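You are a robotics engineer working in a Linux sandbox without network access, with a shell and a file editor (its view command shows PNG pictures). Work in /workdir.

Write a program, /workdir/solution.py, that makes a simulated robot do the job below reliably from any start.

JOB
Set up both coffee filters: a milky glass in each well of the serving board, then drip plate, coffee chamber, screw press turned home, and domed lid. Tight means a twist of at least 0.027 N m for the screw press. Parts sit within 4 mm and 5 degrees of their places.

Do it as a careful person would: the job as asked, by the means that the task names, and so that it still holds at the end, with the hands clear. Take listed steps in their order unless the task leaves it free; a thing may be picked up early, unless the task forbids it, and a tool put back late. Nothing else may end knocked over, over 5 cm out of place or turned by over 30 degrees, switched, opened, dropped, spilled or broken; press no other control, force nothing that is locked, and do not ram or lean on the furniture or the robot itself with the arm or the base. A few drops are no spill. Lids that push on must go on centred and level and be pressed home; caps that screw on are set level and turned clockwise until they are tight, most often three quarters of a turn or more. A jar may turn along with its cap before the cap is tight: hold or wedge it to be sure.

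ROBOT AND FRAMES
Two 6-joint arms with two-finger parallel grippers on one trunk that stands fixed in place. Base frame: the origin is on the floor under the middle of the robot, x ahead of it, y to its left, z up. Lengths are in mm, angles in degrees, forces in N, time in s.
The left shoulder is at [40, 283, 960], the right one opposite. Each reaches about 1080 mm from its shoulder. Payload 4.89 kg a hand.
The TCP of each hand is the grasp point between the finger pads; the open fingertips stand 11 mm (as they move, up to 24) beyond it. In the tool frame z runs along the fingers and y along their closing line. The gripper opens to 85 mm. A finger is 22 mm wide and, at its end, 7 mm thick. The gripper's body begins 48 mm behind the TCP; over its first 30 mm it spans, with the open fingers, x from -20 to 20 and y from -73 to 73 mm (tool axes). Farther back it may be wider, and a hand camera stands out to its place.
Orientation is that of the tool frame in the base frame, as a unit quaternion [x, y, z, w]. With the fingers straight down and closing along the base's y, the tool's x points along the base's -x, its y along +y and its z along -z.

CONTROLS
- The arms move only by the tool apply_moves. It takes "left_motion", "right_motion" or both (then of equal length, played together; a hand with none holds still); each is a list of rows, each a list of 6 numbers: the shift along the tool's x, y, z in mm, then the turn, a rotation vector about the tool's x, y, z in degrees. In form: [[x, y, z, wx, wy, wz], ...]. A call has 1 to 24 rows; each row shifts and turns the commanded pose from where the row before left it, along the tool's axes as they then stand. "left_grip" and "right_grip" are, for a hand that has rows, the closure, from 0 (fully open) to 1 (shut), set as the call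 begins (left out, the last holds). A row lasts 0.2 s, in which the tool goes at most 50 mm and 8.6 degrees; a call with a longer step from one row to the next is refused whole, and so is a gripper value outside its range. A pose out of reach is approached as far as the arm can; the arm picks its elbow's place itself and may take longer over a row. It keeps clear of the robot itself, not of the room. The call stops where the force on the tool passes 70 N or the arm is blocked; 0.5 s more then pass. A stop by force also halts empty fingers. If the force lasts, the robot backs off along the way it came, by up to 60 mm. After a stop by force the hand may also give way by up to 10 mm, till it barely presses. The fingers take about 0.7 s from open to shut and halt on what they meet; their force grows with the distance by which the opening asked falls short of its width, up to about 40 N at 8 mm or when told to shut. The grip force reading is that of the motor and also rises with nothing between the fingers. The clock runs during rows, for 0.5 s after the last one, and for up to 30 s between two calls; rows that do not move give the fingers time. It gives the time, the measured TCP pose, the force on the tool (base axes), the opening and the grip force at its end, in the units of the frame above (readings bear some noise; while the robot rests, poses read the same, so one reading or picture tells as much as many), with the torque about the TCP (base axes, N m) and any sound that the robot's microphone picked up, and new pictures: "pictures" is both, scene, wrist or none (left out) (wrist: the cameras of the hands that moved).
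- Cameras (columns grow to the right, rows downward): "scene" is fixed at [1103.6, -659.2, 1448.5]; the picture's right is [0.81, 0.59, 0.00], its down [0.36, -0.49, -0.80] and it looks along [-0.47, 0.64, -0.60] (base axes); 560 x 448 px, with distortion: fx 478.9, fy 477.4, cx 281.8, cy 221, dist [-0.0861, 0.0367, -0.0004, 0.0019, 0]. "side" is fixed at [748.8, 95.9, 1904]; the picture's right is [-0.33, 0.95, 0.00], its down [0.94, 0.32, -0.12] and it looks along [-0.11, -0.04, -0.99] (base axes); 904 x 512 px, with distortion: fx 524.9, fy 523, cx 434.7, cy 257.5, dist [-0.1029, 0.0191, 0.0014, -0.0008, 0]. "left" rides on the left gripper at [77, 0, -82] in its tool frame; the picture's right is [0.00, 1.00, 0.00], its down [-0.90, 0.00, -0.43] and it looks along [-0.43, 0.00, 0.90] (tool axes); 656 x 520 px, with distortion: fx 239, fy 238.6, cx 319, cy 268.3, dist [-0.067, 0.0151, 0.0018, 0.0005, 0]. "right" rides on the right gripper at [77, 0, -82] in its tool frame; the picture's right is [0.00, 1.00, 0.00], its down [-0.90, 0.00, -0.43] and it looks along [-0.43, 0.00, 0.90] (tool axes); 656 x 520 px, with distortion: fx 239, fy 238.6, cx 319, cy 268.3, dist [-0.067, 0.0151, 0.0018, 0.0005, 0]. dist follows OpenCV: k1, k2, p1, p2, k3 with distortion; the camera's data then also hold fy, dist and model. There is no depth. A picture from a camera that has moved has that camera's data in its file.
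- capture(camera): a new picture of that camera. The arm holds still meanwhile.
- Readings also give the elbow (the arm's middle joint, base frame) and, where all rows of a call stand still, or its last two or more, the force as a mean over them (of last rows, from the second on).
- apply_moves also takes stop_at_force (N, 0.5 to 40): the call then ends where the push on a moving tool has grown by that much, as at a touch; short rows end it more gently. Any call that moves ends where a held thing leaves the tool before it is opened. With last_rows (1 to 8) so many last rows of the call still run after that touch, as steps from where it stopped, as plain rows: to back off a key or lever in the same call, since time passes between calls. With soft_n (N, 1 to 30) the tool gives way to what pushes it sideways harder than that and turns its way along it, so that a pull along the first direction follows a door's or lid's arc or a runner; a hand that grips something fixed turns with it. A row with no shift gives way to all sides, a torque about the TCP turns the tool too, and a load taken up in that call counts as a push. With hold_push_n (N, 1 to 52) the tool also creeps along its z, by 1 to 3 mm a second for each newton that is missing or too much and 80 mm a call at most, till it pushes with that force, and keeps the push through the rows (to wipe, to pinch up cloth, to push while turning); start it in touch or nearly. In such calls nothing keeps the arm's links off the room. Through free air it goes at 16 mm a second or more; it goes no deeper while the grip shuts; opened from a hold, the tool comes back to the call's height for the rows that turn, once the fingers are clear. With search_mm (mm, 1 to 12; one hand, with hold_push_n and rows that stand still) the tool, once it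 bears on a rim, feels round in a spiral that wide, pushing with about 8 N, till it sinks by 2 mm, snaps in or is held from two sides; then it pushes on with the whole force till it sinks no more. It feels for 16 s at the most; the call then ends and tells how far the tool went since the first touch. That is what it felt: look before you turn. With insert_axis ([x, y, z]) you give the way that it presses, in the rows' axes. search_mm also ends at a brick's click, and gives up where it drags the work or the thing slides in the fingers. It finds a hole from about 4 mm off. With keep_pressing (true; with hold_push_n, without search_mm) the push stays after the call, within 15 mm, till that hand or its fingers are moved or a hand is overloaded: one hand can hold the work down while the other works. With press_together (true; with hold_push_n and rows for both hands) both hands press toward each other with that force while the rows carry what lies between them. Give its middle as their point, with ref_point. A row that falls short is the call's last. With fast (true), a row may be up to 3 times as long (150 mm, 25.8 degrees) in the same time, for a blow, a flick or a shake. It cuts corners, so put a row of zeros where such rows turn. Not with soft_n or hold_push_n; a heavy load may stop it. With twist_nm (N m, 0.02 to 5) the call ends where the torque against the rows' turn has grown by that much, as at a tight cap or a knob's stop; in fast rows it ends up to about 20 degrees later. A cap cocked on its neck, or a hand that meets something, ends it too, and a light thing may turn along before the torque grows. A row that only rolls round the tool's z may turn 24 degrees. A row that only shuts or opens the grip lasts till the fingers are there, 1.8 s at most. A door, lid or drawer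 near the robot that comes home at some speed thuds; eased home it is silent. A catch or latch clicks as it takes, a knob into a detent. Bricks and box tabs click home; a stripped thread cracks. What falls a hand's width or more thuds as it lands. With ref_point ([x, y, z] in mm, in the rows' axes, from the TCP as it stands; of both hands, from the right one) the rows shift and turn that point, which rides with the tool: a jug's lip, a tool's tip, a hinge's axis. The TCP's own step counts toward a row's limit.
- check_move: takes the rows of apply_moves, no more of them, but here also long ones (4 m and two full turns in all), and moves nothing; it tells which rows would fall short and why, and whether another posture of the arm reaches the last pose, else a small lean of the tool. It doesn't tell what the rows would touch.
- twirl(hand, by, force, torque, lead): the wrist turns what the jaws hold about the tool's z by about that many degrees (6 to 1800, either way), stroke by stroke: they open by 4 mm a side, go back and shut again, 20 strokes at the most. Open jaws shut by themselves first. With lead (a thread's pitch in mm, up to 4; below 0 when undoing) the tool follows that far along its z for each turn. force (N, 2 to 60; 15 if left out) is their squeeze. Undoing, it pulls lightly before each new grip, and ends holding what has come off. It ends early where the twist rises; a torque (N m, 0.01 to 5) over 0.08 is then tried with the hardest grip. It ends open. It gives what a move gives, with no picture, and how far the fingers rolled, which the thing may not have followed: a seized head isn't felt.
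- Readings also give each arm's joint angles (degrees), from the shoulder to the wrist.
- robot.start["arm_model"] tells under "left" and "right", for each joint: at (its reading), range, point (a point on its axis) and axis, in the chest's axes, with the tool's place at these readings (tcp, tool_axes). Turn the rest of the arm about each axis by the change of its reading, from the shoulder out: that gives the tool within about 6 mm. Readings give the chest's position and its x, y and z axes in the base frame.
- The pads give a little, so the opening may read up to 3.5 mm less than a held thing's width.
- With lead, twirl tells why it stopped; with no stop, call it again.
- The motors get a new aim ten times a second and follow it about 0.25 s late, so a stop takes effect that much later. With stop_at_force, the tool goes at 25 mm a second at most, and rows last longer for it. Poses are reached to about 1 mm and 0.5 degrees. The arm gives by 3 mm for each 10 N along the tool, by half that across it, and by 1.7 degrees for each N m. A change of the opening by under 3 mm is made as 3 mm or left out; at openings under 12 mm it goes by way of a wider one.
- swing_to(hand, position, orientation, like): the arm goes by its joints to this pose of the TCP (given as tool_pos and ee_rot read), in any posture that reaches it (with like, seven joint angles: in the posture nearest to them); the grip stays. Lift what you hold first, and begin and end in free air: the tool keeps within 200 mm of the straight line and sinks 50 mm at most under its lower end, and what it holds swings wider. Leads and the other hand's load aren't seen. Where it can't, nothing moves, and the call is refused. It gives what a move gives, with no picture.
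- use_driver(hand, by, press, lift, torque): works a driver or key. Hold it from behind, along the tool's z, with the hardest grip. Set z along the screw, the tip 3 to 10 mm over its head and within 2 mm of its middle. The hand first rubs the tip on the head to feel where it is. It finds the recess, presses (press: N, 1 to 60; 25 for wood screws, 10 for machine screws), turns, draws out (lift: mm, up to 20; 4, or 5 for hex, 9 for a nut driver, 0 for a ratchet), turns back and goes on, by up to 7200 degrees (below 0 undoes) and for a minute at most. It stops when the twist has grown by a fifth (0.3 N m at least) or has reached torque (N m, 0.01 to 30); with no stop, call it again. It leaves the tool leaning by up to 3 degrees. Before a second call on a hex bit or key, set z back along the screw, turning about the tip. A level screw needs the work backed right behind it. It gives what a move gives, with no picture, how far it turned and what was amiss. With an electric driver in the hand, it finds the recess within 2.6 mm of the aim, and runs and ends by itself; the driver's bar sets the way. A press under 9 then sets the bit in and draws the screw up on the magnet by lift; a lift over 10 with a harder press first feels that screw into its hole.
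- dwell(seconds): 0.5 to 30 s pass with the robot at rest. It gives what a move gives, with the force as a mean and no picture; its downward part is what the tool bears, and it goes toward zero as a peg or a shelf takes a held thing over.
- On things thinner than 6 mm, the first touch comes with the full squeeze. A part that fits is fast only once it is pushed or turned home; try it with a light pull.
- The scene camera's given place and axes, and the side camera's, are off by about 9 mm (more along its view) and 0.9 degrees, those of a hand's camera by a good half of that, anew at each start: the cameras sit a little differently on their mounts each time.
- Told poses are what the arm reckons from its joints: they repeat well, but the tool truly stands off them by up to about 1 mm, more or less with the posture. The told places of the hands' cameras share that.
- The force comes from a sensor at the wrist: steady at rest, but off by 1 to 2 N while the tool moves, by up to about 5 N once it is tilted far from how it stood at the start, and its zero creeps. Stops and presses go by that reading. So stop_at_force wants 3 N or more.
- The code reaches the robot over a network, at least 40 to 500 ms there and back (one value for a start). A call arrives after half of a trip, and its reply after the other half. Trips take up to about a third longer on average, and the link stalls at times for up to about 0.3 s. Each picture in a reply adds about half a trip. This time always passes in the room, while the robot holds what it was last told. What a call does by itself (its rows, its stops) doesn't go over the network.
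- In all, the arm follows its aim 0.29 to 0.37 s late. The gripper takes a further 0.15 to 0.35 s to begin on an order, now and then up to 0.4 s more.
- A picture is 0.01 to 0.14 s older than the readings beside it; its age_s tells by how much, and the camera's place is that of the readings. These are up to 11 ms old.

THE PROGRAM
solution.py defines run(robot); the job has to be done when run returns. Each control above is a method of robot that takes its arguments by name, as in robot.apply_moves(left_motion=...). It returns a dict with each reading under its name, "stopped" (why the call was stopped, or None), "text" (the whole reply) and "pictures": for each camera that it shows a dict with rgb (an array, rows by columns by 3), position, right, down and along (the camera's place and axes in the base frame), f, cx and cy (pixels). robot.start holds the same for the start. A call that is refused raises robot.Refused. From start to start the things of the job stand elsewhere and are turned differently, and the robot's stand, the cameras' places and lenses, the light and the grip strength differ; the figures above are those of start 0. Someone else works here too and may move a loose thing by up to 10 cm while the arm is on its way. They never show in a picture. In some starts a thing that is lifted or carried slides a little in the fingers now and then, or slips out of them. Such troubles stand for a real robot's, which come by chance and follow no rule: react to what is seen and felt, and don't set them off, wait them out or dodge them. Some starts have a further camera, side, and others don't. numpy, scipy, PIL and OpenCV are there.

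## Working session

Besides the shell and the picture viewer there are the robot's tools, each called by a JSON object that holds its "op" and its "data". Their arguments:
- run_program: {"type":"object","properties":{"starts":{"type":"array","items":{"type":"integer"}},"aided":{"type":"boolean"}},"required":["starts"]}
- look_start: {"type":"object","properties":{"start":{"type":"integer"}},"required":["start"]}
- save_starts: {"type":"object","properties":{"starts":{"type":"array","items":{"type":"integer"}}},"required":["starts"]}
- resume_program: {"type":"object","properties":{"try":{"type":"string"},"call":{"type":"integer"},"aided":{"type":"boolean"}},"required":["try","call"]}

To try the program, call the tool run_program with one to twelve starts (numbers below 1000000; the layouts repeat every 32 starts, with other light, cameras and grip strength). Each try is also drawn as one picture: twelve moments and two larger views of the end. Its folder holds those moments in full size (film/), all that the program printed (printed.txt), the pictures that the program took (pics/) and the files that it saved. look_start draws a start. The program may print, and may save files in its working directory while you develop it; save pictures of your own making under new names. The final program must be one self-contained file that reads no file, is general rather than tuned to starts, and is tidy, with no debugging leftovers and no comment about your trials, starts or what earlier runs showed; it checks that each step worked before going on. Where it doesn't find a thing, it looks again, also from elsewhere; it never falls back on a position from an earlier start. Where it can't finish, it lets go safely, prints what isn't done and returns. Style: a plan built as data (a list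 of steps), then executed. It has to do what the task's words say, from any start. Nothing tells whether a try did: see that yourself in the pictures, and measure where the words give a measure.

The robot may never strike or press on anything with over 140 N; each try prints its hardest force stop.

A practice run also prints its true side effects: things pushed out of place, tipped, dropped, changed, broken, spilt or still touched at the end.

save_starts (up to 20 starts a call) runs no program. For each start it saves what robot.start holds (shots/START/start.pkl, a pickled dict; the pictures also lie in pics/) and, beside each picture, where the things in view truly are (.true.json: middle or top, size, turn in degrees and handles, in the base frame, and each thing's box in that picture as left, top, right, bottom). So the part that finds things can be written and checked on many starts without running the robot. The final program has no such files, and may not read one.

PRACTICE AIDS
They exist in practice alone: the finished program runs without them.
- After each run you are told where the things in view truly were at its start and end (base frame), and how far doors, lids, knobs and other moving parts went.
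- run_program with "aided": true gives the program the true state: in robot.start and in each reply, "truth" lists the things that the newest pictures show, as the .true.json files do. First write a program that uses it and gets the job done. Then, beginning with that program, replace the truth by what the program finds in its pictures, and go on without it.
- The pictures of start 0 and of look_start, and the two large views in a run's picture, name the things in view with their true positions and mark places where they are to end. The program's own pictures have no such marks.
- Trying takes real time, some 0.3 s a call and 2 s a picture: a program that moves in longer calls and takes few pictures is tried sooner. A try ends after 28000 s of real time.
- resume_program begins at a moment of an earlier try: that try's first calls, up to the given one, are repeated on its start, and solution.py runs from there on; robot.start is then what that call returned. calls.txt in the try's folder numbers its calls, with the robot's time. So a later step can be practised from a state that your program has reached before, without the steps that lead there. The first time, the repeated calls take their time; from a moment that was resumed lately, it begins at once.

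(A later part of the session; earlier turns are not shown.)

{"op": "run_program", "data": {"starts": [2,3,5,6,7,10], "aided": true}}

```text
start 2: the program ran to its end; ended at 735 s after 277 calls; force stops 0; side effects: none; picture: runs/016_start2/film.png
truly, at the start (base frame, mm): milky glass middle [892.0, 227.0, 842.0], turned -102.0 degrees; drip plate middle [824.0, 347.0, 809.0], turned 61.0 degrees; coffee chamber middle [708.0, 349.0, 830.0], turned 28.0 degrees; domed lid middle [718.0, 133.0, 818.0], turned -56.0 degrees; milky glass middle [891.0, -202.0, 842.0], turned -100.0 degrees; drip plate middle [888.0, -325.0, 809.0], turned 170.0 degrees; coffee chamber middle [725.0, -310.0, 830.0], turned 151.0 degrees; domed lid middle [792.0, -175.0, 818.0], turned -162.0 degrees; screw press middle [712.0, -52.0, 823.0], turned -160.0 degrees; screw press middle [729.0, 31.0, 823.0], turned 96.0 degrees; serving board middle [855.0, -10.0, 809.0], turned -90.0 degrees
truly, at the end (base frame, mm): milky glass middle [855.0, 47.0, 850.0], turned -100.0 degrees; drip plate middle [856.0, 48.0, 896.0], turned 15.0 degrees; coffee chamber middle [855.0, 48.0, 925.0], turned -35.0 degrees; domed lid middle [855.0, 47.0, 968.0], turned -60.0 degrees; milky glass middle [854.0, -69.0, 850.0], turned -91.0 degrees; drip plate middle [855.0, -68.0, 896.0], turned 107.0 degrees; coffee chamber middle [855.0, -69.0, 925.0], turned 89.0 degrees; domed lid middle [855.0, -69.0, 968.0], turned -155.0 degrees; screw press middle [855.0, -69.0, 940.0], turned 139.0 degrees; screw press middle [855.0, 48.0, 940.0], turned 62.0 degrees
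truly, parts that move: utensil drawer slides from 0 (shut) to 315 (open) mm: 0 at the start, 0 to 0 on the way, 0 at the end; spoon drawer slides from 0 (shut) to 315 (open) mm: 0 at the start, 0 to 0 on the way, 0 at the end
Both filters are set up.

start 3: the program ran to its end; ended at 728 s after 276 calls; force stops 0; side effects: none; picture: runs/016_start3/film.png
truly, at the start (base frame, mm): milky glass middle [845.0, 185.0, 842.0], turned -64.0 degrees; drip plate middle [868.0, 319.0, 809.0], turned -162.0 degrees; coffee chamber middle [718.0, 372.0, 830.0], turned 16.0 degrees; domed lid middle [725.0, 160.0, 818.0], turned 133.0 degrees; milky glass middle [835.0, -169.0, 842.0], turned -93.0 degrees; drip plate middle [899.0, -272.0, 809.0], turned -78.0 degrees; coffee chamber middle [726.0, -338.0, 830.0], turned 83.0 degrees; domed lid middle [740.0, -203.0, 818.0], turned -158.0 degrees; screw press middle [706.0, 15.0, 823.0], turned -97.0 degrees; screw press middle [700.0, -91.0, 823.0], turned -43.0 degrees; juice glass middle [1000.0, 265.0, 848.0], turned -90.0 degrees
truly, at the end (base frame, mm): milky glass middle [855.0, 47.0, 850.0], turned -75.0 degrees; drip plate middle [855.0, 47.0, 896.0], turned 147.0 degrees; coffee chamber middle [855.0, 48.0, 925.0], turned -23.0 degrees; domed lid middle [854.0, 48.0, 968.0], turned 127.0 degrees; milky glass middle [855.0, -69.0, 850.0], turned -88.0 degrees; drip plate middle [854.0, -68.0, 896.0], turned -137.0 degrees; coffee chamber middle [855.0, -69.0, 925.0], turned 28.0 degrees; domed lid middle [855.0, -69.0, 968.0], turned -150.0 degrees; screw press middle [855.0, 48.0, 940.0], turned -119.0 degrees; screw press middle [855.0, -69.0, 940.0], turned -103.0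 degrees
truly, parts that move: utensil drawer slides from 0 (shut) to 315 (open) mm: 0 at the start, 0 to 0 on the way, 0 at the end; spoon drawer slides from 0 (shut) to 315 (open) mm: 0 at the start, 0 to 0 on the way, 0 at the end
 35   132s    again milky glass None [845.4 185.9 799.7] err [0.4 0.9 0.2] tilt 0
 36   134s   reach False left cost 2.60 [845.4 185.9 876.5  -7.2   0. ]
Both filters are set up.

start 5: the program did not end by itself; ended at 225 s after 70 calls; force stops 0; side effects: none; picture: runs/016_start5/film.png
truly, at the start (base frame, mm): milky glass middle [846.0, -149.0, 842.0], turned -87.0 degrees; drip plate middle [983.0, -100.0, 809.0], turned -131.0 degrees; coffee chamber middle [970.0, 16.0, 830.0], turned 62.0 degrees; domed lid middle [874.0, 22.0, 818.0], turned 176.0 degrees; milky glass middle [524.0, -101.0, 842.0], turned -156.0 degrees; drip plate middle [407.0, -144.0, 809.0], turned -51.0 degrees; coffee chamber middle [379.0, -26.0, 830.0], turned -22.0 degrees; domed lid middle [564.0, 46.0, 818.0], turned -22.0 degrees; screw press middle [762.0, -4.0, 823.0], turned 67.0 degrees; screw press middle [679.0, 43.0, 823.0], turned -98.0 degrees; mixing bowl middle [620.0, -300.0, 827.0], turned -180.0 degrees; pork piece middle [467.0, -299.0, 825.0], turned 90.0 degrees; pork bowl middle [440.0, -300.0, 833.0], turned -180.0 degrees; pork piece middle [440.0, -272.0, 824.0], turned -180.0 degrees; pork piece middle [440.0, -328.0, 824.0], turned 0.0 degrees; pork piece middle [412.0, -300.0, 824.0], turned -90.0 degrees
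truly, at the end (base frame, mm): milky glass middle [747.0, -105.0, 850.0], turned -82.0 degrees; drip plate middle [983.0, -100.0, 809.0], turned -131.0 degrees; coffee chamber middle [970.0, 16.0, 830.0], turned 62.0 degrees; domed lid middle [874.0, 22.0, 818.0], turned 176.0 degrees; milky glass middle [631.0, -104.0, 850.0], turned -151.0 degrees; drip plate middle [630.0, -105.0, 896.0], turned -52.0 degrees; coffee chamber middle [379.0, -26.0, 830.0], turned -22.0 degrees; domed lid middle [564.0, 46.0, 818.0], turned -22.0 degrees; screw press middle [762.0, -4.0, 823.0], turned 67.0 degrees; screw press middle [679.0, 43.0, 823.0], turned -98.0 degrees; juice glass middle [965.0, -250.0, 848.0], turned -180.0 degrees; lime half middle [810.0, -259.0, 820.0], turned -180.0 degrees; lime half middle [842.0, -290.0, 821.0], turned 90.0 degrees; lime plate middle [810.0, -290.0, 812.0], turned -180.0 degrees; sauce dish middle [1200.0, -260.0, 813.0], turned -180.0 degrees; lime half middle [778.0, -290.0, 821.0], turned -90.0 degrees
truly, parts that move: utensil drawer slides from 0 (shut) to 315 (open) mm: 0 at the start, 0 to 0 on the way, 0 at the end
 36   139s    support milky glass 0.37 true [-0.1  0.7 -0.6] 0
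 37   142s    support milky glass 0.41 true [ 0.8  0.8 -1.1] 0
 37   142s   lowered False [-0.7 -0.2 20.9] seat [ 747.9 -103.6  807.6] yaw 14.51
 38   145s    support milky glass 0.38 true [ 1.1  0.9 -0.5] 1
 39   148s    support milky glass 0.41 true [ 0.2  1.1 -0.2] 0
 60   201s    again drip plate None [983.3 -97.9 799.6] err [0.3 2.1 0.1] tilt 0
 61   204s   reach False right cost 33.40 [982.9 -98.1 821.2  26.3  25. ]
 64   211s    again drip plate None [983.1 -97.9 799.6] err [0.1 2.1 0.1] tilt 0
 65   213s   reach False right cost 33.40 [982.6 -98.2 821.2  26.4  25. ]
 68   220s    again drip plate None [983.3 -98.1 799.6] err [0.3 1.9 0.1] tilt 0
 69   223s   reach False right cost 33.40 [982.9 -98.4 821.2  26.4  25. ]

start 6: the program ran to its end; ended at 770 s after 290 calls; force stops 0; side effects: none; picture: runs/016_start6/film.png
truly, at the start (base frame, mm): milky glass middle [831.0, 122.0, 842.0], turned -132.0 degrees; drip plate middle [804.0, 244.0, 809.0], turned 173.0 degrees; coffee chamber middle [819.0, 381.0, 830.0], turned 12.0 degrees; domed lid middle [693.0, 202.0, 818.0], turned -11.0 degrees; milky glass middle [748.0, -220.0, 842.0], turned 174.0 degrees; drip plate middle [826.0, -352.0, 809.0], turned -123.0 degrees; coffee chamber middle [708.0, -375.0, 830.0], turned -114.0 degrees; domed lid middle [649.0, -263.0, 818.0], turned 131.0 degrees; screw press middle [696.0, 9.0, 823.0], turned 45.0 degrees; screw press middle [684.0, -108.0, 823.0], turned 162.0 degrees; serving board middle [805.0, -60.0, 809.0], turned -90.0 degrees
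truly, at the end (base frame, mm): milky glass middle [805.0, -1.0, 850.0], turned -127.0 degrees; drip plate middle [803.0, -1.0, 896.0], turned 143.0 degrees; coffee chamber middle [804.0, -2.0, 925.0], turned -17.0 degrees; domed lid middle [803.0, -2.0, 968.0], turned -8.0 degrees; milky glass middle [806.0, -119.0, 850.0], turned 180.0 degrees; drip plate middle [805.0, -118.0, 896.0], turned 142.0 degrees; coffee chamber middle [805.0, -118.0, 925.0], turned 147.0 degrees; domed lid middle [806.0, -118.0, 968.0], turned 142.0 degrees; screw press middle [804.0, -2.0, 940.0], turned 19.0 degrees; screw press middle [805.0, -118.0, 940.0], turned 54.0 degrees
truly, parts that move: utensil drawer slides from 0 (shut) to 315 (open) mm: 0 at the start, 0 to 0 on the way, 0 at the end; spoon drawer slides from 0 (shut) to 315 (open) mm: 0 at the start, 0 to 0 on the way, 0 at the end
 37   140s !! set_part/carry_to/put/sight_seat/look_from stopped in row 6 (left hand): the held thing left the tool; the commanded pose is now the measured one []
 44   154s   MOVED milky glass [854.5  33.7 799.6] [837.5  91.6 799.6] err [-0.5  0.6  0.1] tilt 0
 44   154s   searched milky glass [837.5  91.6 799.6] err [-0.5  0.6  0.1] tilt 0
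 58   191s    again drip plate None [ 825.5 -353.   799.6] err [-47.5  44.    0.1] tilt 0
 59   193s   reach False right cost 0.00 [ 825.5 -353.   818.4   -5.     0. ]
 60   195s   MOVED drip plate [ 825.5 -353.   799.6] [ 872.3 -398.2  799.6] err [-0.7 -1.2  0.1] tilt 0
 60   195s   reach False right cost 0.00 [ 872.3 -398.2  818.4   -5.     0. ]
Both filters are set up.

start 7: the program ran to its end; ended at 774 s after 302 calls; force stops 0; side effects: none; picture: runs/016_start7/film.png
truly, at the start (base frame, mm): milky glass middle [804.0, 128.0, 842.0], turned 165.0 degrees; drip plate middle [850.0, 297.0, 809.0], turned -66.0 degrees; coffee chamber middle [722.0, 322.0, 830.0], turned 11.0 degrees; domed lid middle [692.0, 176.0, 818.0], turned -179.0 degrees; milky glass middle [827.0, -230.0, 842.0], turned 84.0 degrees; drip plate middle [816.0, -346.0, 809.0], turned -98.0 degrees; coffee chamber middle [695.0, -387.0, 830.0], turned -141.0 degrees; domed lid middle [678.0, -187.0, 818.0], turned 7.0 degrees; screw press middle [710.0, 39.0, 823.0], turned -104.0 degrees; screw press middle [668.0, -59.0, 823.0], turned -126.0 degrees; serving board middle [805.0, -60.0, 809.0], turned -90.0 degrees
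truly, at the end (base frame, mm): milky glass middle [805.0, -2.0, 850.0], turned 155.0 degrees; drip plate middle [804.0, -2.0, 896.0], turned -114.0 degrees; coffee chamber middle [805.0, -2.0, 925.0], turned -26.0 degrees; domed lid middle [806.0, -2.0, 968.0], turned 170.0 degrees; milky glass middle [805.0, -118.0, 850.0], turned 90.0 degrees; drip plate middle [805.0, -117.0, 896.0], turned -175.0 degrees; coffee chamber middle [806.0, -118.0, 925.0], turned 144.0 degrees; domed lid middle [807.0, -125.0, 971.0], turned -9.0 degrees; screw press middle [805.0, -2.0, 940.0], turned -120.0 degrees; screw press middle [806.0, -118.0, 940.0], turned 147.0 degrees
truly, parts that move: utensil drawer slides from 0 (shut) to 315 (open) mm: 0 at the start, 0 to 0 on the way, 0 at the end
 22   100s    again milky glass None [ 828.6 -230.1  799.4] err [-58.4 -12.1  -1.1] tilt 0
 23   101s   reach False right cost 0.00 [ 828.6 -230.1  876.2    4.1    0. ]
 24   102s   MOVED milky glass [ 828.6 -230.1  799.4] [ 903.8 -215.6  799.4] err [ 1.8  0.4 -0.1] tilt 0
 24   102s   reach False right cost 0.00 [ 903.9 -215.6  876.2    4.1    0. ]
275   713s    again domed lid None [ 806.8 -118.1  948.4] err [-0.2  6.9 -4.1] tilt 7
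276   716s    again domed lid None [ 806.8 -118.1  948.4] err [-0.2  6.9 -4.1] tilt 7
280   728s    again domed lid None [ 810.1 -125.2  948.4] err [ 3.1 -0.2 -4.1] tilt 7
281   730s   reach False right cost 0.00 [ 810.1 -125.2  998.8   12.1    0. ]
284   737s    again domed lid None [ 810.2 -125.2  948.4] err [ 3.2 -0.2 -4.1] tilt 7
285   739s   reach False right cost 0.00 [ 810.2 -125.2  998.8   11.9    0. ]
288   745s    again domed lid None [ 810.1 -125.4  948.4] err [ 3.1 -0.4 -4.1] tilt 7
289   747s   reach False right cost 0.00 [ 810.1 -125.4  998.8   11.9    0. ]
292   753s    again domed lid None [ 810.  -125.3  948.4] err [ 3.  -0.3 -4.1] tilt 7
293   755s   reach False right cost 0.00 [ 810.  -125.3  998.8   11.9    0. ]
296   761s    again domed lid None [ 809.9 -125.2  948.4] err [ 2.9 -0.2 -4.1] tilt 7
297   763s   reach False right cost 0.00 [ 809.9 -125.2  998.8   11.9    0. ]
300   769s    again domed lid None [ 809.9 -125.3  948.4] err [ 2.9 -0.3 -4.1] tilt 7
301   771s   reach False right cost 0.00 [ 809.9 -125.3  998.8   11.9    0. ]
Could not inspect filter 1: the fingers do not get hold of it.
Not done: inspect filter 1; inspect filter 2.

start 10: the program ran to its end; ended at 689 s after 274 calls; force stops 0; side effects: none; picture: runs/016_start10/film.png
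truly, at the start (base frame, mm): milky glass middle [825.0, 147.0, 842.0], turned -101.0 degrees; drip plate middle [882.0, 273.0, 809.0], turned 79.0 degrees; coffee chamber middle [768.0, 324.0, 830.0], turned -95.0 degrees; domed lid middle [685.0, 95.0, 818.0], turned 155.0 degrees; milky glass middle [895.0, -186.0, 842.0], turned -146.0 degrees; drip plate middle [893.0, -339.0, 809.0], turned 75.0 degrees; coffee chamber middle [735.0, -314.0, 830.0], turned -97.0 degrees; domed lid middle [723.0, -219.0, 818.0], turned 2.0 degrees; screw press middle [766.0, -33.0, 823.0], turned 79.0 degrees; screw press middle [687.0, -78.0, 823.0], turned -160.0 degrees
truly, at the end (base frame, mm): milky glass middle [854.0, 48.0, 850.0], turned -108.0 degrees; drip plate middle [855.0, 49.0, 896.0], turned 22.0 degrees; coffee chamber middle [855.0, 49.0, 925.0], turned -141.0 degrees; domed lid middle [854.0, 49.0, 968.0], turned 155.0 degrees; milky glass middle [855.0, -69.0, 850.0], turned -138.0 degrees; drip plate middle [855.0, -68.0, 896.0], turned 73.0 degrees; coffee chamber middle [855.0, -68.0, 925.0], turned -101.0 degrees; domed lid middle [855.0, -69.0, 968.0], turned 11.0 degrees; screw press middle [855.0, -68.0, 940.0], turned 70.0 degrees; screw press middle [855.0, 49.0, 940.0], turned 153.0 degrees
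truly, parts that move: utensil drawer slides from 0 (shut) to 315 (open) mm: 0 at the start, 0 to 0 on the way, 0 at the end
 37   136s    support milky glass 0.45 true [-0.1  1.3 -0.3] 0
 37   136s    SLID [ 0.6 -0.   0.7 -1.1] 0.75
 61   192s    SLID [-0.2  0.  -0.5 -0.9] 0.88
171   452s    support screw press 0.23 true [ 1.2  0.2 10.3] 1
171   452s    SLID [ 1.3 -0.   9.5 -1.2] 0.87
172   455s    support screw press 0.67 true [ 1.3  0.  11.4] 1
Both filters are set up.
```

```bash
cd /workdir; ls runs | tail -20; wc -l src/*.py dev/*.py; cat mk.sh; ls runs/016_start5; cat runs/016_start5/printed.txt | tail -40
```

```text
005_start0
006_start0
007_start0
008_start0
009_start2
010_start0
011_start0
012_start0
013_start0
014_start1
014_start8
014_start9
015_start0
015_start1
016_start10
016_start2
016_start3
016_start5
016_start6
016_start7
   362 src/a_core.py
   201 src/b_view.py
   201 src/c_find.py
   164 src/d_grip.py
   416 src/e_job.py
   174 dev/aided1.py
   173 dev/aided2.py
    29 dev/data.py
    11 dev/det0.py
    11 dev/det1.py
    19 dev/e1.py
    39 dev/e2.py
    31 dev/e3.py
    17 dev/e4.py
    14 dev/e5.py
    10 dev/ed.py
    25 dev/exp_peck.py
    28 dev/exp_peck2.py
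    45 dev/exp_twist.py
    57 dev/lib0.py
    10 dev/mont.py
    16 dev/rec.py
     4 dev/stubview.py
    89 dev/trace.py
    50 dev/vis0.py
  2196 total
#!/bin/sh
cd /workdir
cat src/a_core.py src/b_view.py src/c_find.py src/d_grip.py src/e_job.py > /tmp/m.py
if [ "$1" = final ]; then cp /tmp/m.py solution.py; else cat /tmp/m.py dev/trace.py $1 > solution.py; fi
python3 -c "import ast;ast.parse(open('/workdir/solution.py').read())"
calls.txt
film
film.png
pics
printed.txt
solution.py
 36   139s    support milky glass 0.37 true [-0.1  0.7 -0.6] 0
 37   142s    support milky glass 0.41 true [ 0.8  0.8 -1.1] 0
 37   142s   lowered False [-0.7 -0.2 20.9] seat [ 747.9 -103.6  807.6] yaw 14.51
 38   145s    support milky glass 0.38 true [ 1.1  0.9 -0.5] 1
 39   148s    support milky glass 0.41 true [ 0.2  1.1 -0.2] 0
 60   201s    again drip plate None [983.3 -97.9 799.6] err [0.3 2.1 0.1] tilt 0
 61   204s   reach False right cost 33.40 [982.9 -98.1 821.2  26.3  25. ]
 64   211s    again drip plate None [983.1 -97.9 799.6] err [0.1 2.1 0.1] tilt 0
 65   213s   reach False right cost 33.40 [982.6 -98.2 821.2  26.4  25. ]
 68   220s    again drip plate None [983.3 -98.1 799.6] err [0.3 1.9 0.1] tilt 0
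 69   223s   reach False right cost 33.40 [982.9 -98.4 821.2  26.4  25. ]
```

```bash
cd /workdir; cat src/a_core.py src/b_view.py
```

```text
"""Sets up two drip coffee filters on a serving board.

Lengths are in mm, angles in degrees, forces in N. A hand's pose is the array
[x, y, z, yaw, lean]: the TCP, the turn about the vertical, and the lean about the closing line.
"""
import functools
import itertools
from dataclasses import dataclass, field

import cv2
import numpy as np
from scipy.ndimage import label, maximum_filter
from scipy.optimize import least_squares
from scipy.spatial.transform import Rotation

UP = np.array([0.0, 0.0, 1.0])
FULL_OPENING = 85.0
NO_LOAD = np.zeros((0, 4))


class Unfinished(Exception):
    """A step cannot be completed."""


class Slipped(Unfinished):
    """A carried part is no longer held as it was."""


# ---------------------------------------------------------------- the things

@dataclass(frozen=True)
class Kind:
    """A round part. Heights count from its foot."""
    name: str
    radius: float
    height: float
    width: float = 0      # between the pads when it is held
    opening: float = 0    # of the jaws on the way to it
    hold: float = 0       # height of the grip
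    bite: float = 0       # length of pad below the grip
    floor: float = 0      # the fingertips stay above this height
    max_lean: float = 0
    rise: float = 0       # its foot above the foot of what it is set on
    lip: float = 0        # how far above its seat it stands when it rests on the rim around that


BOARD_LENGTH, BOARD_WIDTH, BOARD_HEIGHT, WELL_SPACING = 210.0, 94.0, 17.0, 116.0
WELL = Kind("well", 28.5, BOARD_HEIGHT)
GLASS = Kind("milky glass", 31, 85, 61, 85, 82, 24, 40, 50, 8.0, 9)
PLATE = Kind("drip plate", 39.5, 19, 78, 85, 13, 8, 4.5, 45, 79.0, 6)
CHAMBER = Kind("coffee chamber", 30, 60, 60.5, 85, 49, 13, 28, 55, 8.0, 11)
PRESS = Kind("screw press", 25, 47, 16, 40, 40, 10, 27, 30, 26.5, 34)
LID = Kind("domed lid", 34, 37, 16.5, 40, 31, 5, 26, 30, 54.0, 6)
KINDS = (GLASS, PLATE, CHAMBER, PRESS, LID)
GOES_ON = {GLASS: WELL, PLATE: GLASS, CHAMBER: PLATE, PRESS: CHAMBER, LID: CHAMBER}
HOME_RISE = 22.0    # the foot of a press that is turned home, above that of its chamber


@dataclass(eq=False)
class Part:
    kind: Kind
    foot: np.ndarray


@dataclass
class World:
    """What is known of the counter and of what stands on it."""
    top: float = 0.0
    loose: list = field(default_factory=list)
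    stacks: list = field(default_factory=list)    # for each well, its parts by kind
    clutter: np.ndarray = field(default_factory=lambda: np.zeros((0, 4)))

    def wells(self):
        return np.array([stack[WELL].foot for stack in self.stacks])

    def obstacles(self, without=()):
        """Upright cylinders, as rows of x, y, radius and top."""
        parts = self.loose + [part for stack in self.stacks for part in stack.values()]
        rows = [[*part.foot[:2], part.kind.radius, part.foot[2] + part.kind.height]
                for part in parts if part not in without]
        if self.stacks:
            first, second = self.wells()[:, :2]
            rows += [[*first + share * (second - first), 0.6 * BOARD_WIDTH, self.top + BOARD_HEIGHT]
                     for share in np.linspace(-0.15, 1.15, 5)]
        return np.vstack([np.reshape(rows, (-1, 4)), self.clutter])


# ---------------------------------------------------------------- the hand's shape

def wrap(angle):
    return (angle + 180.0) % 360.0 - 180.0


def tool_axes(pose):
    """The tool's axes as columns, for one pose or for an array of them."""
    yaw, lean = np.radians(pose[..., 3]), np.radians(pose[..., 4])
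    ahead = np.stack([np.cos(yaw), np.sin(yaw), 0 * yaw], -1)
    cos, sin = np.cos(lean)[..., None], np.sin(lean)[..., None]
    return np.stack([-cos * ahead - sin * UP, np.cross(UP, ahead), sin * ahead - cos * UP], -1)


def raised(pose, height):
    return pose + np.array([0, 0, height, 0, 0])


def fingertip(opening):
    """How far the fingertips stand beyond the TCP; the fingers swing on links 57 mm long."""
    return np.sqrt(57.15 ** 2 - (opening / 2 - 5.7) ** 2) - 32.7


def hand_balls(opening):
    """The hand as balls in the tool frame: rows of x, y, z and radius."""
    half, tip = opening / 2, fingertip(opening)
    finger = [(7, half + 4, tip - 4, 4), (5, half + 7, tip - 13, 7), (5, half + 7, tip - 27, 7),
              (8, half + 19, tip - 47, 12), (8, half / 2 + 38, tip - 68, 12), (8, 56, tip - 92, 12)]
    balls = [(sx * x, sy * y, z, r) for x, y, z, r in finger for sx in (-1, 1) for sy in (-1, 1)]
    balls += [(0, 0, -75, 27), (0, 0, -120, 42), (0, 0, -165, 42), (0, 0, -210, 48),
              (-42, 0, -98, 24), (55, 0, -110, 14), (84, 0, -98, 23)]
    return np.array(balls, float)


def grip_offset(kind, lean):
    """The TCP of a hand at yaw 0 that holds a part, seen from the part's foot."""
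    axes = tool_axes(np.array([0, 0, 0, 0, lean], float))
    on_pad = np.array([5 * np.sin(np.radians(lean)) * (kind.bite < 12), 0, fingertip(kind.width) - kind.bite])
    offset = kind.hold * UP - axes @ on_pad
    lowest = offset[2] + min(axes[2] @ [x, 0, fingertip(kind.width)] for x in (-11, 11))
    return offset + max(0.0, kind.floor - lowest) * UP


def load_balls(kind, offset, lean):
    """A held part as balls in the tool frame."""
    centres = np.vstack([ring(radius, height, count)[0] for height in np.linspace(10, kind.height - 9, 5)
                         for radius, count in ((kind.radius - 9, 12), (kind.radius / 2 - 7, 4))])
    return np.c_[(centres - offset) @ tool_axes(np.array([0, 0, 0, 0, lean], float)), np.full(len(centres), 10)]


def hand_at(foot, offset, yaw, lean):
    """The poses that put a part's foot at a place; the arguments may be arrays."""
    yaw, lean = np.broadcast_arrays(np.asarray(yaw, float), lean)
    cos, sin = np.cos(np.radians(yaw)), np.sin(np.radians(yaw))
    x, y, z = np.moveaxis(offset, -1, 0)
    return np.stack([foot[0] + cos * x - sin * y, foot[1] + sin * x + cos * y, foot[2] + z + 0 * yaw, yaw, lean], -1)


# ---------------------------------------------------------------- an arm

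class Arm:
    """One arm: its reach, its moves and its camera."""

    def __init__(self, robot, side, world):
        self.robot, self.side, self.world = robot, side, world
        self.reply = robot.start
        model = robot.start["arm_model"][side]
        points, axes = np.array(model["point"]), np.array(model["axis"])
        link = lambda a, b: np.linalg.norm(np.cross(points[b] - points[a], axes[1]))
        neck = (points[6] - points[5]) @ axes[5]
        self.base = points[0] + robot.start["chest position"]
        self.span = link(1, 3) + link(3, 4)
        self.sideways = (points[5] - points[0]) @ axes[1]
        self.neck = abs(neck)
        self.length = np.linalg.norm(model["tcp"] - points[5] - neck * axes[5])
        self.roll_limit = model["range"][6][1] - 8
        self.sightings = []
        self.camera_place = self.camera_axes = self.reading_error = self.aim = self.wells = None
        self.camera_error = np.zeros(6)
        self.load = NO_LOAD
        self.settled_view()

    def read(self, name):
        return self.reply[f"{self.side}_{name}"]

    def told_frame(self):
        return np.array(self.read("tool_pos"), float), Rotation.from_quat(self.read("ee_rot")).as_matrix()

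    def take_reading(self):
        """Takes the measured pose as the one that the next rows start from."""
        place, axes = self.told_frame()
        self.aim = place - self.reading_error, axes

    @property
    def pose(self):
        place, axes = self.aim
        yaw = np.degrees(np.arctan2(-axes[0, 1], axes[1, 1]))
        pose = np.array([*place, yaw, np.degrees(np.arctan2(-axes[2, 0], -axes[2, 2]))])
        return self.unwound(pose)

    def well_below(self, place):
        """The point on the nearest well's axis, as this arm sees it, that is level with a place."""
        return np.r_[min(self.wells, key=lambda well: np.linalg.norm(well - place))[:2], place[2]]

    def heading(self, place):
        away = place[..., :2] - self.base[:2]
        distance = np.linalg.norm(away, axis=-1)
        return np.degrees(np.arctan2(away[..., 1], away[..., 0]) - np.arcsin(self.sideways / distance))

    def unwound(self, pose):
        """The same pose, with the yaw that the wrist gets to without passing its stop."""
        pose = np.array(pose, float)
        heading = self.heading(pose)
        pose[..., 3] = heading + wrap(pose[..., 3] - heading)
        return pose

    def wrist(self, pose):
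        """The two corners of the wrist, the arm's spare length, and the roll of the last joint."""
        axes = tool_axes(pose)
        outer = pose[..., :3] - self.length * axes[..., 2]
        heading = np.radians(self.heading(outer))
        across = np.stack([-np.sin(heading), np.cos(heading), 0 * heading], -1)
        ahead = np.cross(axes[..., 2], across)
        ahead /= np.linalg.norm(ahead, axis=-1, keepdims=True)
        inner = outer - self.neck * ahead - self.sideways * across
        spare = self.span - np.linalg.norm(inner - self.base, axis=-1)
        roll = np.arctan2(-np.sum(axes[..., 1] * ahead, -1), np.sum(axes[..., 1] * np.cross(ahead, axes[..., 2]), -1))
        return outer, inner, spare, np.degrees(roll)

    def spare(self, pose):
        """The arm's spare length at a pose; below zero it is out of reach."""
        _, _, spare, roll = self.wrist(pose)
        return np.where(abs(roll) > self.roll_limit, -1000.0, spare)

    def within_reach(self, pose, spare=2.0):
        """The pose, drawn toward the shoulder as far as it is out of reach."""
        pose = np.array(pose, float)
        for _ in range(4):
            inward = self.base[:2] - pose[..., :2]
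            short = np.maximum(0, spare - self.wrist(pose)[2])[..., None]
            pose[..., :2] += 1.05 * short * inward / np.linalg.norm(inward, axis=-1, keepdims=True)
        return pose

    def balls(self, poses, opening, load):
        """Centres and radii of the balls that enclose wrist, hand and load at each pose."""
        shape = np.vstack([hand_balls(opening), load])
        centres = poses[:, None, :3] + np.einsum("nij,bj->nbi", tool_axes(poses), shape[:, :3])
        outer, inner, _, _ = self.wrist(poses)
        joints = np.stack([outer, (outer + inner) / 2, inner, 0.85 * inner + 0.15 * self.base], 1)
        return np.concatenate([centres, joints], 1), np.r_[shape[:, 3], 62, 70, 62, 50]

    def clearance(self, poses, opening, obstacles):
        """The gap between the hand and the nearest obstacle at each pose."""
        centres, radii = self.balls(poses, opening, NO_LOAD)
        gap = np.min((centres[..., 2] - radii - self.world.top)[:, radii > 10], axis=1)
        for x, y, radius, top in obstacles:
            aside = np.hypot(centres[..., 0] - x, centres[..., 1] - y) - radius
            above = centres[..., 2] - top
            distance = np.hypot(np.maximum(aside, 0), np.maximum(above, 0)) + np.minimum(np.maximum(aside, above), 0)
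            gap = np.minimum(gap, np.min(distance - radii, axis=1))
        return gap

    def overhead(self, poses, opening, margin=14.0):
        """The poses, each raised until hand and load pass over all that is known."""
        poses = self.within_reach(poses)
        centres, radii = self.balls(poses, opening, self.load)
        lift = np.zeros(len(poses))
        for x, y, radius, top in self.world.obstacles():
            over = np.hypot(centres[..., 0] - x, centres[..., 1] - y) < radius + radii + margin
            lift = np.maximum(lift, np.max(over * (top + margin + radii - centres[..., 2]), axis=1))
        poses[:, 2] += lift
        return poses

    def route(self, start, goal, opening):
        """Poses from start to goal, straight in plan and as high as the obstacles ask."""
        start, goal = self.unwound(start), self.unwound(goal)
        count = int(max(np.linalg.norm((goal - start)[:2]) / 8, np.max(abs(goal - start)[3:]) / 4)) + 2
        poses = self.overhead(np.linspace(start, goal, count), opening)
        poses[:, 2] = np.minimum(np.maximum.accumulate(poses[:, 2]), np.maximum.accumulate(poses[::-1, 2])[::-1])
        return self.within_reach(np.vstack([np.linspace(start, poses[0], 5), poses, np.linspace(poses[-1], goal, 5)]))

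    def call(self, rows, opening=None, look=False, **options):
        """Plays rows; returns why the call was stopped, or None."""
        if opening is not None:
            options[f"{self.side}_grip"] = float(np.clip(1 - opening / FULL_OPENING, 0, 1))
        if look:
            options["pictures"] = "wrist"
        self.reply = self.robot.apply_moves(**{f"{self.side}_motion": rows}, **options)
        return self.reply["stopped"]

    def follow(self, poses, look=False, **options):
        """Moves through poses, one row each; returns why the move was stopped, or None."""
        frames = [(pose[:3].copy(), tool_axes(pose)) for pose in poses]
        frames += frames[-1:] * (2 if look else 0)
        while frames:
            batch, frames, rows = frames[:24], frames[24:], []
            for place, axes in batch:
                turn = Rotation.from_matrix(self.aim[1].T @ axes).as_rotvec(degrees=True)
                rows.append(np.r_[self.aim[1].T @ (place - self.aim[0]), turn].tolist())
                self.aim = place, axes
            stopped = self.call(rows, look=look and not frames, **options)
            astray = np.linalg.norm(self.told_frame()[0] - self.aim[0]) > 8
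            if stopped or (astray and abs(self.read("contact_force")[2]) < 4):
                self.take_reading()
            if stopped:
                return stopped
        return None

    def glide(self, path, pace=40.0, **options):
        """Moves along a path at up to pace mm a row, slower at its ends and corners."""
        path = np.vstack([self.pose, path])
        steps = np.diff(path, axis=0)
        rows = np.maximum(np.linalg.norm(steps[:, :3], axis=1) / pace, np.linalg.norm(steps[:, 3:], axis=1) / 7.5)
        if pace > 15:
            rows = np.maximum(rows, abs(steps[:, 2]) / 25)
        clock = np.r_[0, np.cumsum(rows + 1e-9)]
        ticks = np.linspace(0, clock[-1], int(np.ceil(clock[-1] + 1e-6)) + 1)
        if pace > 15 and clock[-1] > 1:
            ticks = np.r_[0, ticks[1] / 3, ticks[1:-1], clock[-1] - ticks[1] / 3, clock[-1]]
        poses = np.stack([np.interp(ticks[1:], clock, column) for column in path.T], -1)
        return self.follow(poses, **options)

    def travel(self, goal, opening=None, rise=0.0, **options):
        """Rises, and goes to a pose over everything that stands in the way."""
        path = self.route(raised(self.pose, rise), goal, max(self.read("grip_width"), opening or 0))
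        return self.glide(path, 30.0 if len(self.load) else 45.0, opening=opening, **options)

    def grip(self, opening, look=False):
        self.call([[0.0] * 6], opening=opening, look=look)
        return self.read("grip_width")

    def view(self):
        """The hand camera's picture from the last call, or else a new one."""
        picture = (self.reply.get("pictures") or {}).get(self.side)
        if picture is None:
            picture = self.robot.capture(camera=self.side)["pictures"][self.side]
        view = View(picture, self.camera_error)
        self.learn_mount(view)
        axes = view.told_axes @ self.camera_axes.T
        view.hand = view.told_place - axes @ self.camera_place, axes
        view.cover(hand_balls(self.read("grip_width")))
        return view

    def learn_mount(self, view):
        """Fits the camera's told place on the hand, and the readings' offset from it, to all views so far."""
        place, axes = self.told_frame()
        self.sightings.append((np.c_[axes, -np.eye(3)], view.told_place - place, axes.T @ view.told_axes))
        slopes, offsets, turns = zip(*self.sightings)
        solution = np.linalg.lstsq(np.vstack([*slopes, 0.2 * np.eye(6)[3:]]), np.r_[np.ravel(offsets), 0, 0, 0], None)
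        self.camera_place, self.reading_error = np.split(solution[0], 2)
        self.camera_axes = orthonormal(np.mean(turns, axis=0))

    def settled_view(self):
        """A view in free air, where the camera's place tells the hand's pose better than the readings do."""
        view = self.view()
        self.aim = view.hand
        return view

    def look_from(self, pose, **options):
        stopped = self.travel(pose, look=True, **options)
        if stopped:
            raise (Slipped if len(self.load) else Unfinished)(f"the {self.side} arm was stopped: {stopped}")
        return self.settled_view()

    def look_at(self, target, turn, lean, distance):
        """A view of a point, along a line that passes the fingers."""
        pose = np.array([0, 0, 0, self.heading(target) + turn, lean], float)
        pose[:3] = target - tool_axes(pose) @ (self.camera_place + distance * np.array([-0.2, 0, 0.98]))
        return self.look_from(self.overhead(self.within_reach(pose[None], 12), FULL_OPENING)[0], opening=FULL_OPENING)


def orthonormal(matrix):
    left, _, right = np.linalg.svd(matrix)
    return left @ right



# ---------------------------------------------------------------- pictures

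CAMERA_SLACK = np.array([5, 5, 5, 0.5, 0.5, 0.5])


class View:
    """A picture and its camera. The error is how the camera sits off its told place and axes."""

    def __init__(self, picture, error):
        self.rgb = np.asarray(picture["rgb"], np.float32)
        self.told_place = np.array(picture["position"], float)
        self.told_axes = orthonormal(np.array([picture["right"], picture["down"], picture["along"]], float).T)
        self.focal = np.array([picture["f"], picture.get("fy", picture["f"])])
        self.centre = np.array([picture["cx"], picture["cy"]])
        self.distortion = np.array(picture.get("dist", np.zeros(5)), float)
        self.error = error
        self.smooth = cv2.GaussianBlur(self.rgb, (0, 0), 0.7)
        self.clear = np.pad(np.ones(np.subtract(self.rgb.shape[:2], 8), np.float32), 4)
        self.hand = None

    def frame(self, error=None):
        error = self.error if error is None else error
        turn = Rotation.from_rotvec(error[3:], degrees=True).as_matrix()
        return self.told_place + self.told_axes @ error[:3], self.told_axes @ turn

    def distort(self, flat):
        k1, k2, p1, p2, k3 = self.distortion
        x, y = flat[..., 0], flat[..., 1]
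        square = np.minimum(x * x + y * y, 4.0)
        radial = 1 + square * (k1 + square * (k2 + square * k3))
        return np.stack([x * radial + 2 * p1 * x * y + p2 * (square + 2 * x * x),
                         y * radial + p1 * (square + 2 * y * y) + 2 * p2 * x * y], -1)

    def project(self, points, error=None):
        place, axes = self.frame(error)
        local = (points - place) @ axes
        return self.distort(local[..., :2] / np.maximum(local[..., 2:], 1.0)) * self.focal + self.centre

    def rays(self, pixels):
        seen = flat = (np.asarray(pixels, float) - self.centre) / self.focal
        for _ in range(8):
            flat = flat + seen - self.distort(flat)
        rays = np.concatenate([flat, np.ones_like(flat[..., :1])], -1) @ self.frame()[1].T
        return rays / np.linalg.norm(rays, axis=-1, keepdims=True)

    def on_level(self, pixels, height):
        """Where the rays of pixels meet a level plane."""
        place, rays = self.frame()[0], self.rays(pixels)
        return place + rays * ((height - place[2]) / np.minimum(rays[..., 2], -1e-3))[..., None]

    def cover(self, balls):
        """Marks what is hidden behind balls that ride on the hand."""
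        place, axes = self.hand
        centres = place + balls[:, :3] @ axes.T - self.frame()[0]
        ahead = centres @ self.frame()[1][:, 2] > balls[:, 3] + 10
        rows, columns = self.clear.shape
        rays = self.rays(np.stack(np.meshgrid(np.arange(1.5, columns, 4), np.arange(1.5, rows, 4)), -1))
        for side in (ahead & (balls[:, 1] >= 0), ahead & (balls[:, 1] <= 0)):
            hidden = rays @ centres[side].T > np.sqrt(np.sum(centres[side] ** 2, 1) - (balls[side, 3] + 1.5) ** 2)
            hidden = cv2.morphologyEx(hidden.any(-1).astype(np.uint8), cv2.MORPH_CLOSE, np.ones((7, 7), np.uint8))
            self.clear *= cv2.resize(1 - hidden.astype(np.float32), (columns, rows))

    def edges(self, points, tangents, sense, reach):
        """Looks up to reach pixels across a predicted contour for its edge.

        The sense is 1 or -1 for a step that is brighter outside or inside, 0 for any step and 2 for a
        bright line. Returns the edge's pixels, the contour's normals and a weight for each.
        """
        pixels = self.project(points)
        along = self.project(points + 0.1 * tangents) - pixels
        normals = along[:, ::-1] * [-1, 1] / (np.linalg.norm(along, axis=1, keepdims=True) + 1e-9)
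        offsets = np.arange(-reach - 1, reach + 1.01, 0.125)
        profiles = sample(self.smooth, pixels[:, None] + offsets[:, None] * normals[:, None], cv2.INTER_CUBIC)
        if sense == 2:
            strength = np.mean(2 * profiles[:, 8:-8] - profiles[:, 16:] - profiles[:, :-16], -1)
        else:
            slope = profiles[:, 12:-4] - profiles[:, 4:-12]
            strength = sense * slope.mean(-1) if sense else np.sqrt(np.mean(slope ** 2, -1))
        offsets = offsets[8:-8]
        best = np.argmax(strength * (1 - 0.3 * (offsets / reach) ** 2), axis=1)
        peak = np.maximum(strength[np.arange(len(best)), best], 0)
        weights = peak ** 2 / (peak ** 2 + 36) * (abs(offsets[best]) < reach - 0.1) * self.shows(points)
        return pixels + offsets[best, None] * normals, normals, weights

    def shows(self, points):
        return sample(self.clear, self.project(points)[None])[0] > 0.9


def sample(image, pixels, interpolation=cv2.INTER_LINEAR):
    return cv2.remap(image, np.clip(pixels, -9, 9999).astype(np.float32), None, interpolation)


def ring(radius, height, count=48):
    """Points and tangents of a level circle, counter-clockwise."""
    angles = np.arange(count) * 2 * np.pi / count
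    outward = np.stack([np.cos(angles), np.sin(angles), 0 * angles], -1)
    return radius * outward + height * UP, np.cross(UP, outward)


# ---------------------------------------------------------------- finding the board

def board_corners(board):
    """The corners of a board given as x, y, the height of the counter and its turn; the upper four first."""
    along = np.array([np.cos(np.radians(board[3])), np.sin(np.radians(board[3])), 0])
    return np.array([board[:3] + a * BOARD_LENGTH / 2 * along + b * BOARD_WIDTH / 2 * np.cross(UP, along) + z * UP
                     for z in (BOARD_HEIGHT, 0) for a, b in ((1, 1), (-1, 1), (-1, -1), (1, -1))])


def wood_patches(view):
    """The outlines of the red-brown patches in a picture."""
    red, green, blue = np.moveaxis(np.log(cv2.GaussianBlur(view.rgb, (0, 0), 0.8) + 6), -1, 0)
    warm, yellow = red - green - np.median(red - green), green - blue - np.median(green - blue)
    wood = (warm > 0.17) & (warm < 0.9) & (yellow > -0.15) & (yellow < 0.45)
    wood = cv2.morphologyEx(wood.astype(np.uint8), cv2.MORPH_OPEN, np.ones((3, 3), np.uint8))
    outlines, _ = cv2.findContours(wood, cv2.RETR_EXTERNAL, cv2.CHAIN_APPROX_NONE)
    return [outline[:, 0].astype(float) for outline in outlines if cv2.contourArea(outline) > 250]


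def overlap(outline, corners):
    """How well an outline fills the hull of some pixels: intersection over union."""
    hulls = [cv2.convexHull(points.astype(np.float32)) for points in (outline, corners)]
    shared = cv2.intersectConvexConvex(*hulls)[0]
    areas = [cv2.contourArea(hull) for hull in hulls]
    return shared / (sum(areas) - shared + 1) * cv2.contourArea(outline.astype(np.float32)) / areas[0]


def board_guesses(views, shoulders):
    """Places where red-brown patches have the board's shape and size, the likeliest first."""
    patches = [wood_patches(view) for view in views]
    angles = np.radians(np.arange(0, 360, 15))
    sides = np.array([np.cos(angles), np.sin(angles)])

    def matches(board):
        for view, outlines in zip(views, patches):
            corners = view.project(board_corners(board))
            fits = [overlap(outline, corners) for outline in outlines]
            if fits and max(fits) > 0.3:
                yield max(fits), view, outlines[int(np.argmax(fits))]

    guesses = []
    for view, outlines in zip(views, patches):
        for outline in outlines:
            flat = view.on_level(outline, view.told_place[2] - 500)[:, :2]
            middle, size, turn = cv2.minAreaRect(flat.astype(np.float32))
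            if not 1.5 < max(size) / (min(size) + 1) < 3:
                continue
            scale = 1.04 * BOARD_LENGTH / max(size)
            board = np.r_[view.told_place + scale * np.r_[middle - view.told_place[:2], -500] - BOARD_HEIGHT * UP,
                          turn + 90 * (size[0] < size[1])]
            for _ in range(3):
                seen = [(v, np.max(o @ sides, axis=0) + 0.5) for _, v, o in matches(board)]
                if seen:
                    board = least_squares(lambda b: np.concatenate(
                        [np.max(v.project(board_corners(b)) @ sides, axis=0) - reach for v, reach in seen]),
                        board, loss="soft_l1", max_nfev=15).x
            guesses.append((sum(max(0, fit - 0.6) for fit, _, _ in matches(board)), board))
    guesses.sort(key=lambda guess: -guess[0])
    return [board for fit, board in guesses
            if fit > 0.1 and np.min(np.linalg.norm(shoulders - board[:3], axis=1)) < 1100]


def wells_of(board):
    along = np.array([np.cos(np.radians(board[3])), np.sin(np.radians(board[3])), 0])
    return np.array([board[:3] + side * WELL_SPACING / 2 * along for side in (-1, 1)])


def board_contour(board):
    """Points and tangents along the rims of the wells and the upper edges of the board."""
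    rim, tangents = ring(WELL.radius, BOARD_HEIGHT)
    contours = [(well + rim, tangents) for well in wells_of(board)]
    corners = board_corners(board)[:4]
    for start, end in zip(corners, np.roll(corners, -1, axis=0)):
        points = start + np.linspace(0.06, 0.94, 24)[:, None] * (end - start)
        contours.append((points, np.tile((end - start) / np.linalg.norm(end - start), (24, 1))))
    return tuple(np.vstack(part) for part in zip(*contours))


def fit_board(views, board, error=None):
    """Fits the board to its edges; given the views' shared camera error, fits that too, in place.

    Returns the board and the share of its visible contour that lies on an edge.
    """
    def misses(guess, found):
        points, trial = board_contour(guess[:4])[0], None if error is None else guess[4:]
        return np.concatenate([np.sum((view.project(points, trial) - pixels) * normals, 1) * weights
                               for view, (pixels, normals, weights) in zip(views, found)])

    def residuals(guess, found):
        return np.r_[misses(guess, found), 0.3 * guess[4:] / CAMERA_SLACK[:len(guess) - 4]]

    guess = np.r_[board, [] if error is None else error]
    for reach in (9, 7, 5, 3, 2, 1.5, 1.5):
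        found = [view.edges(*board_contour(guess[:4]), 0, reach) for view in views]
        guess = least_squares(residuals, guess, args=(found,), loss="cauchy", f_scale=reach / 5, max_nfev=12).x
        if error is not None:
            error[:] = guess[4:]
    weights = np.concatenate([weights for _, _, weights in found])
    visible = sum(view.shows(board_contour(guess[:4])[0]).sum() for view in views)
    return guess[:4], np.sum((abs(misses(guess, found)) < 0.6 * weights) & (weights > 0.3)) / max(visible, 50)
```

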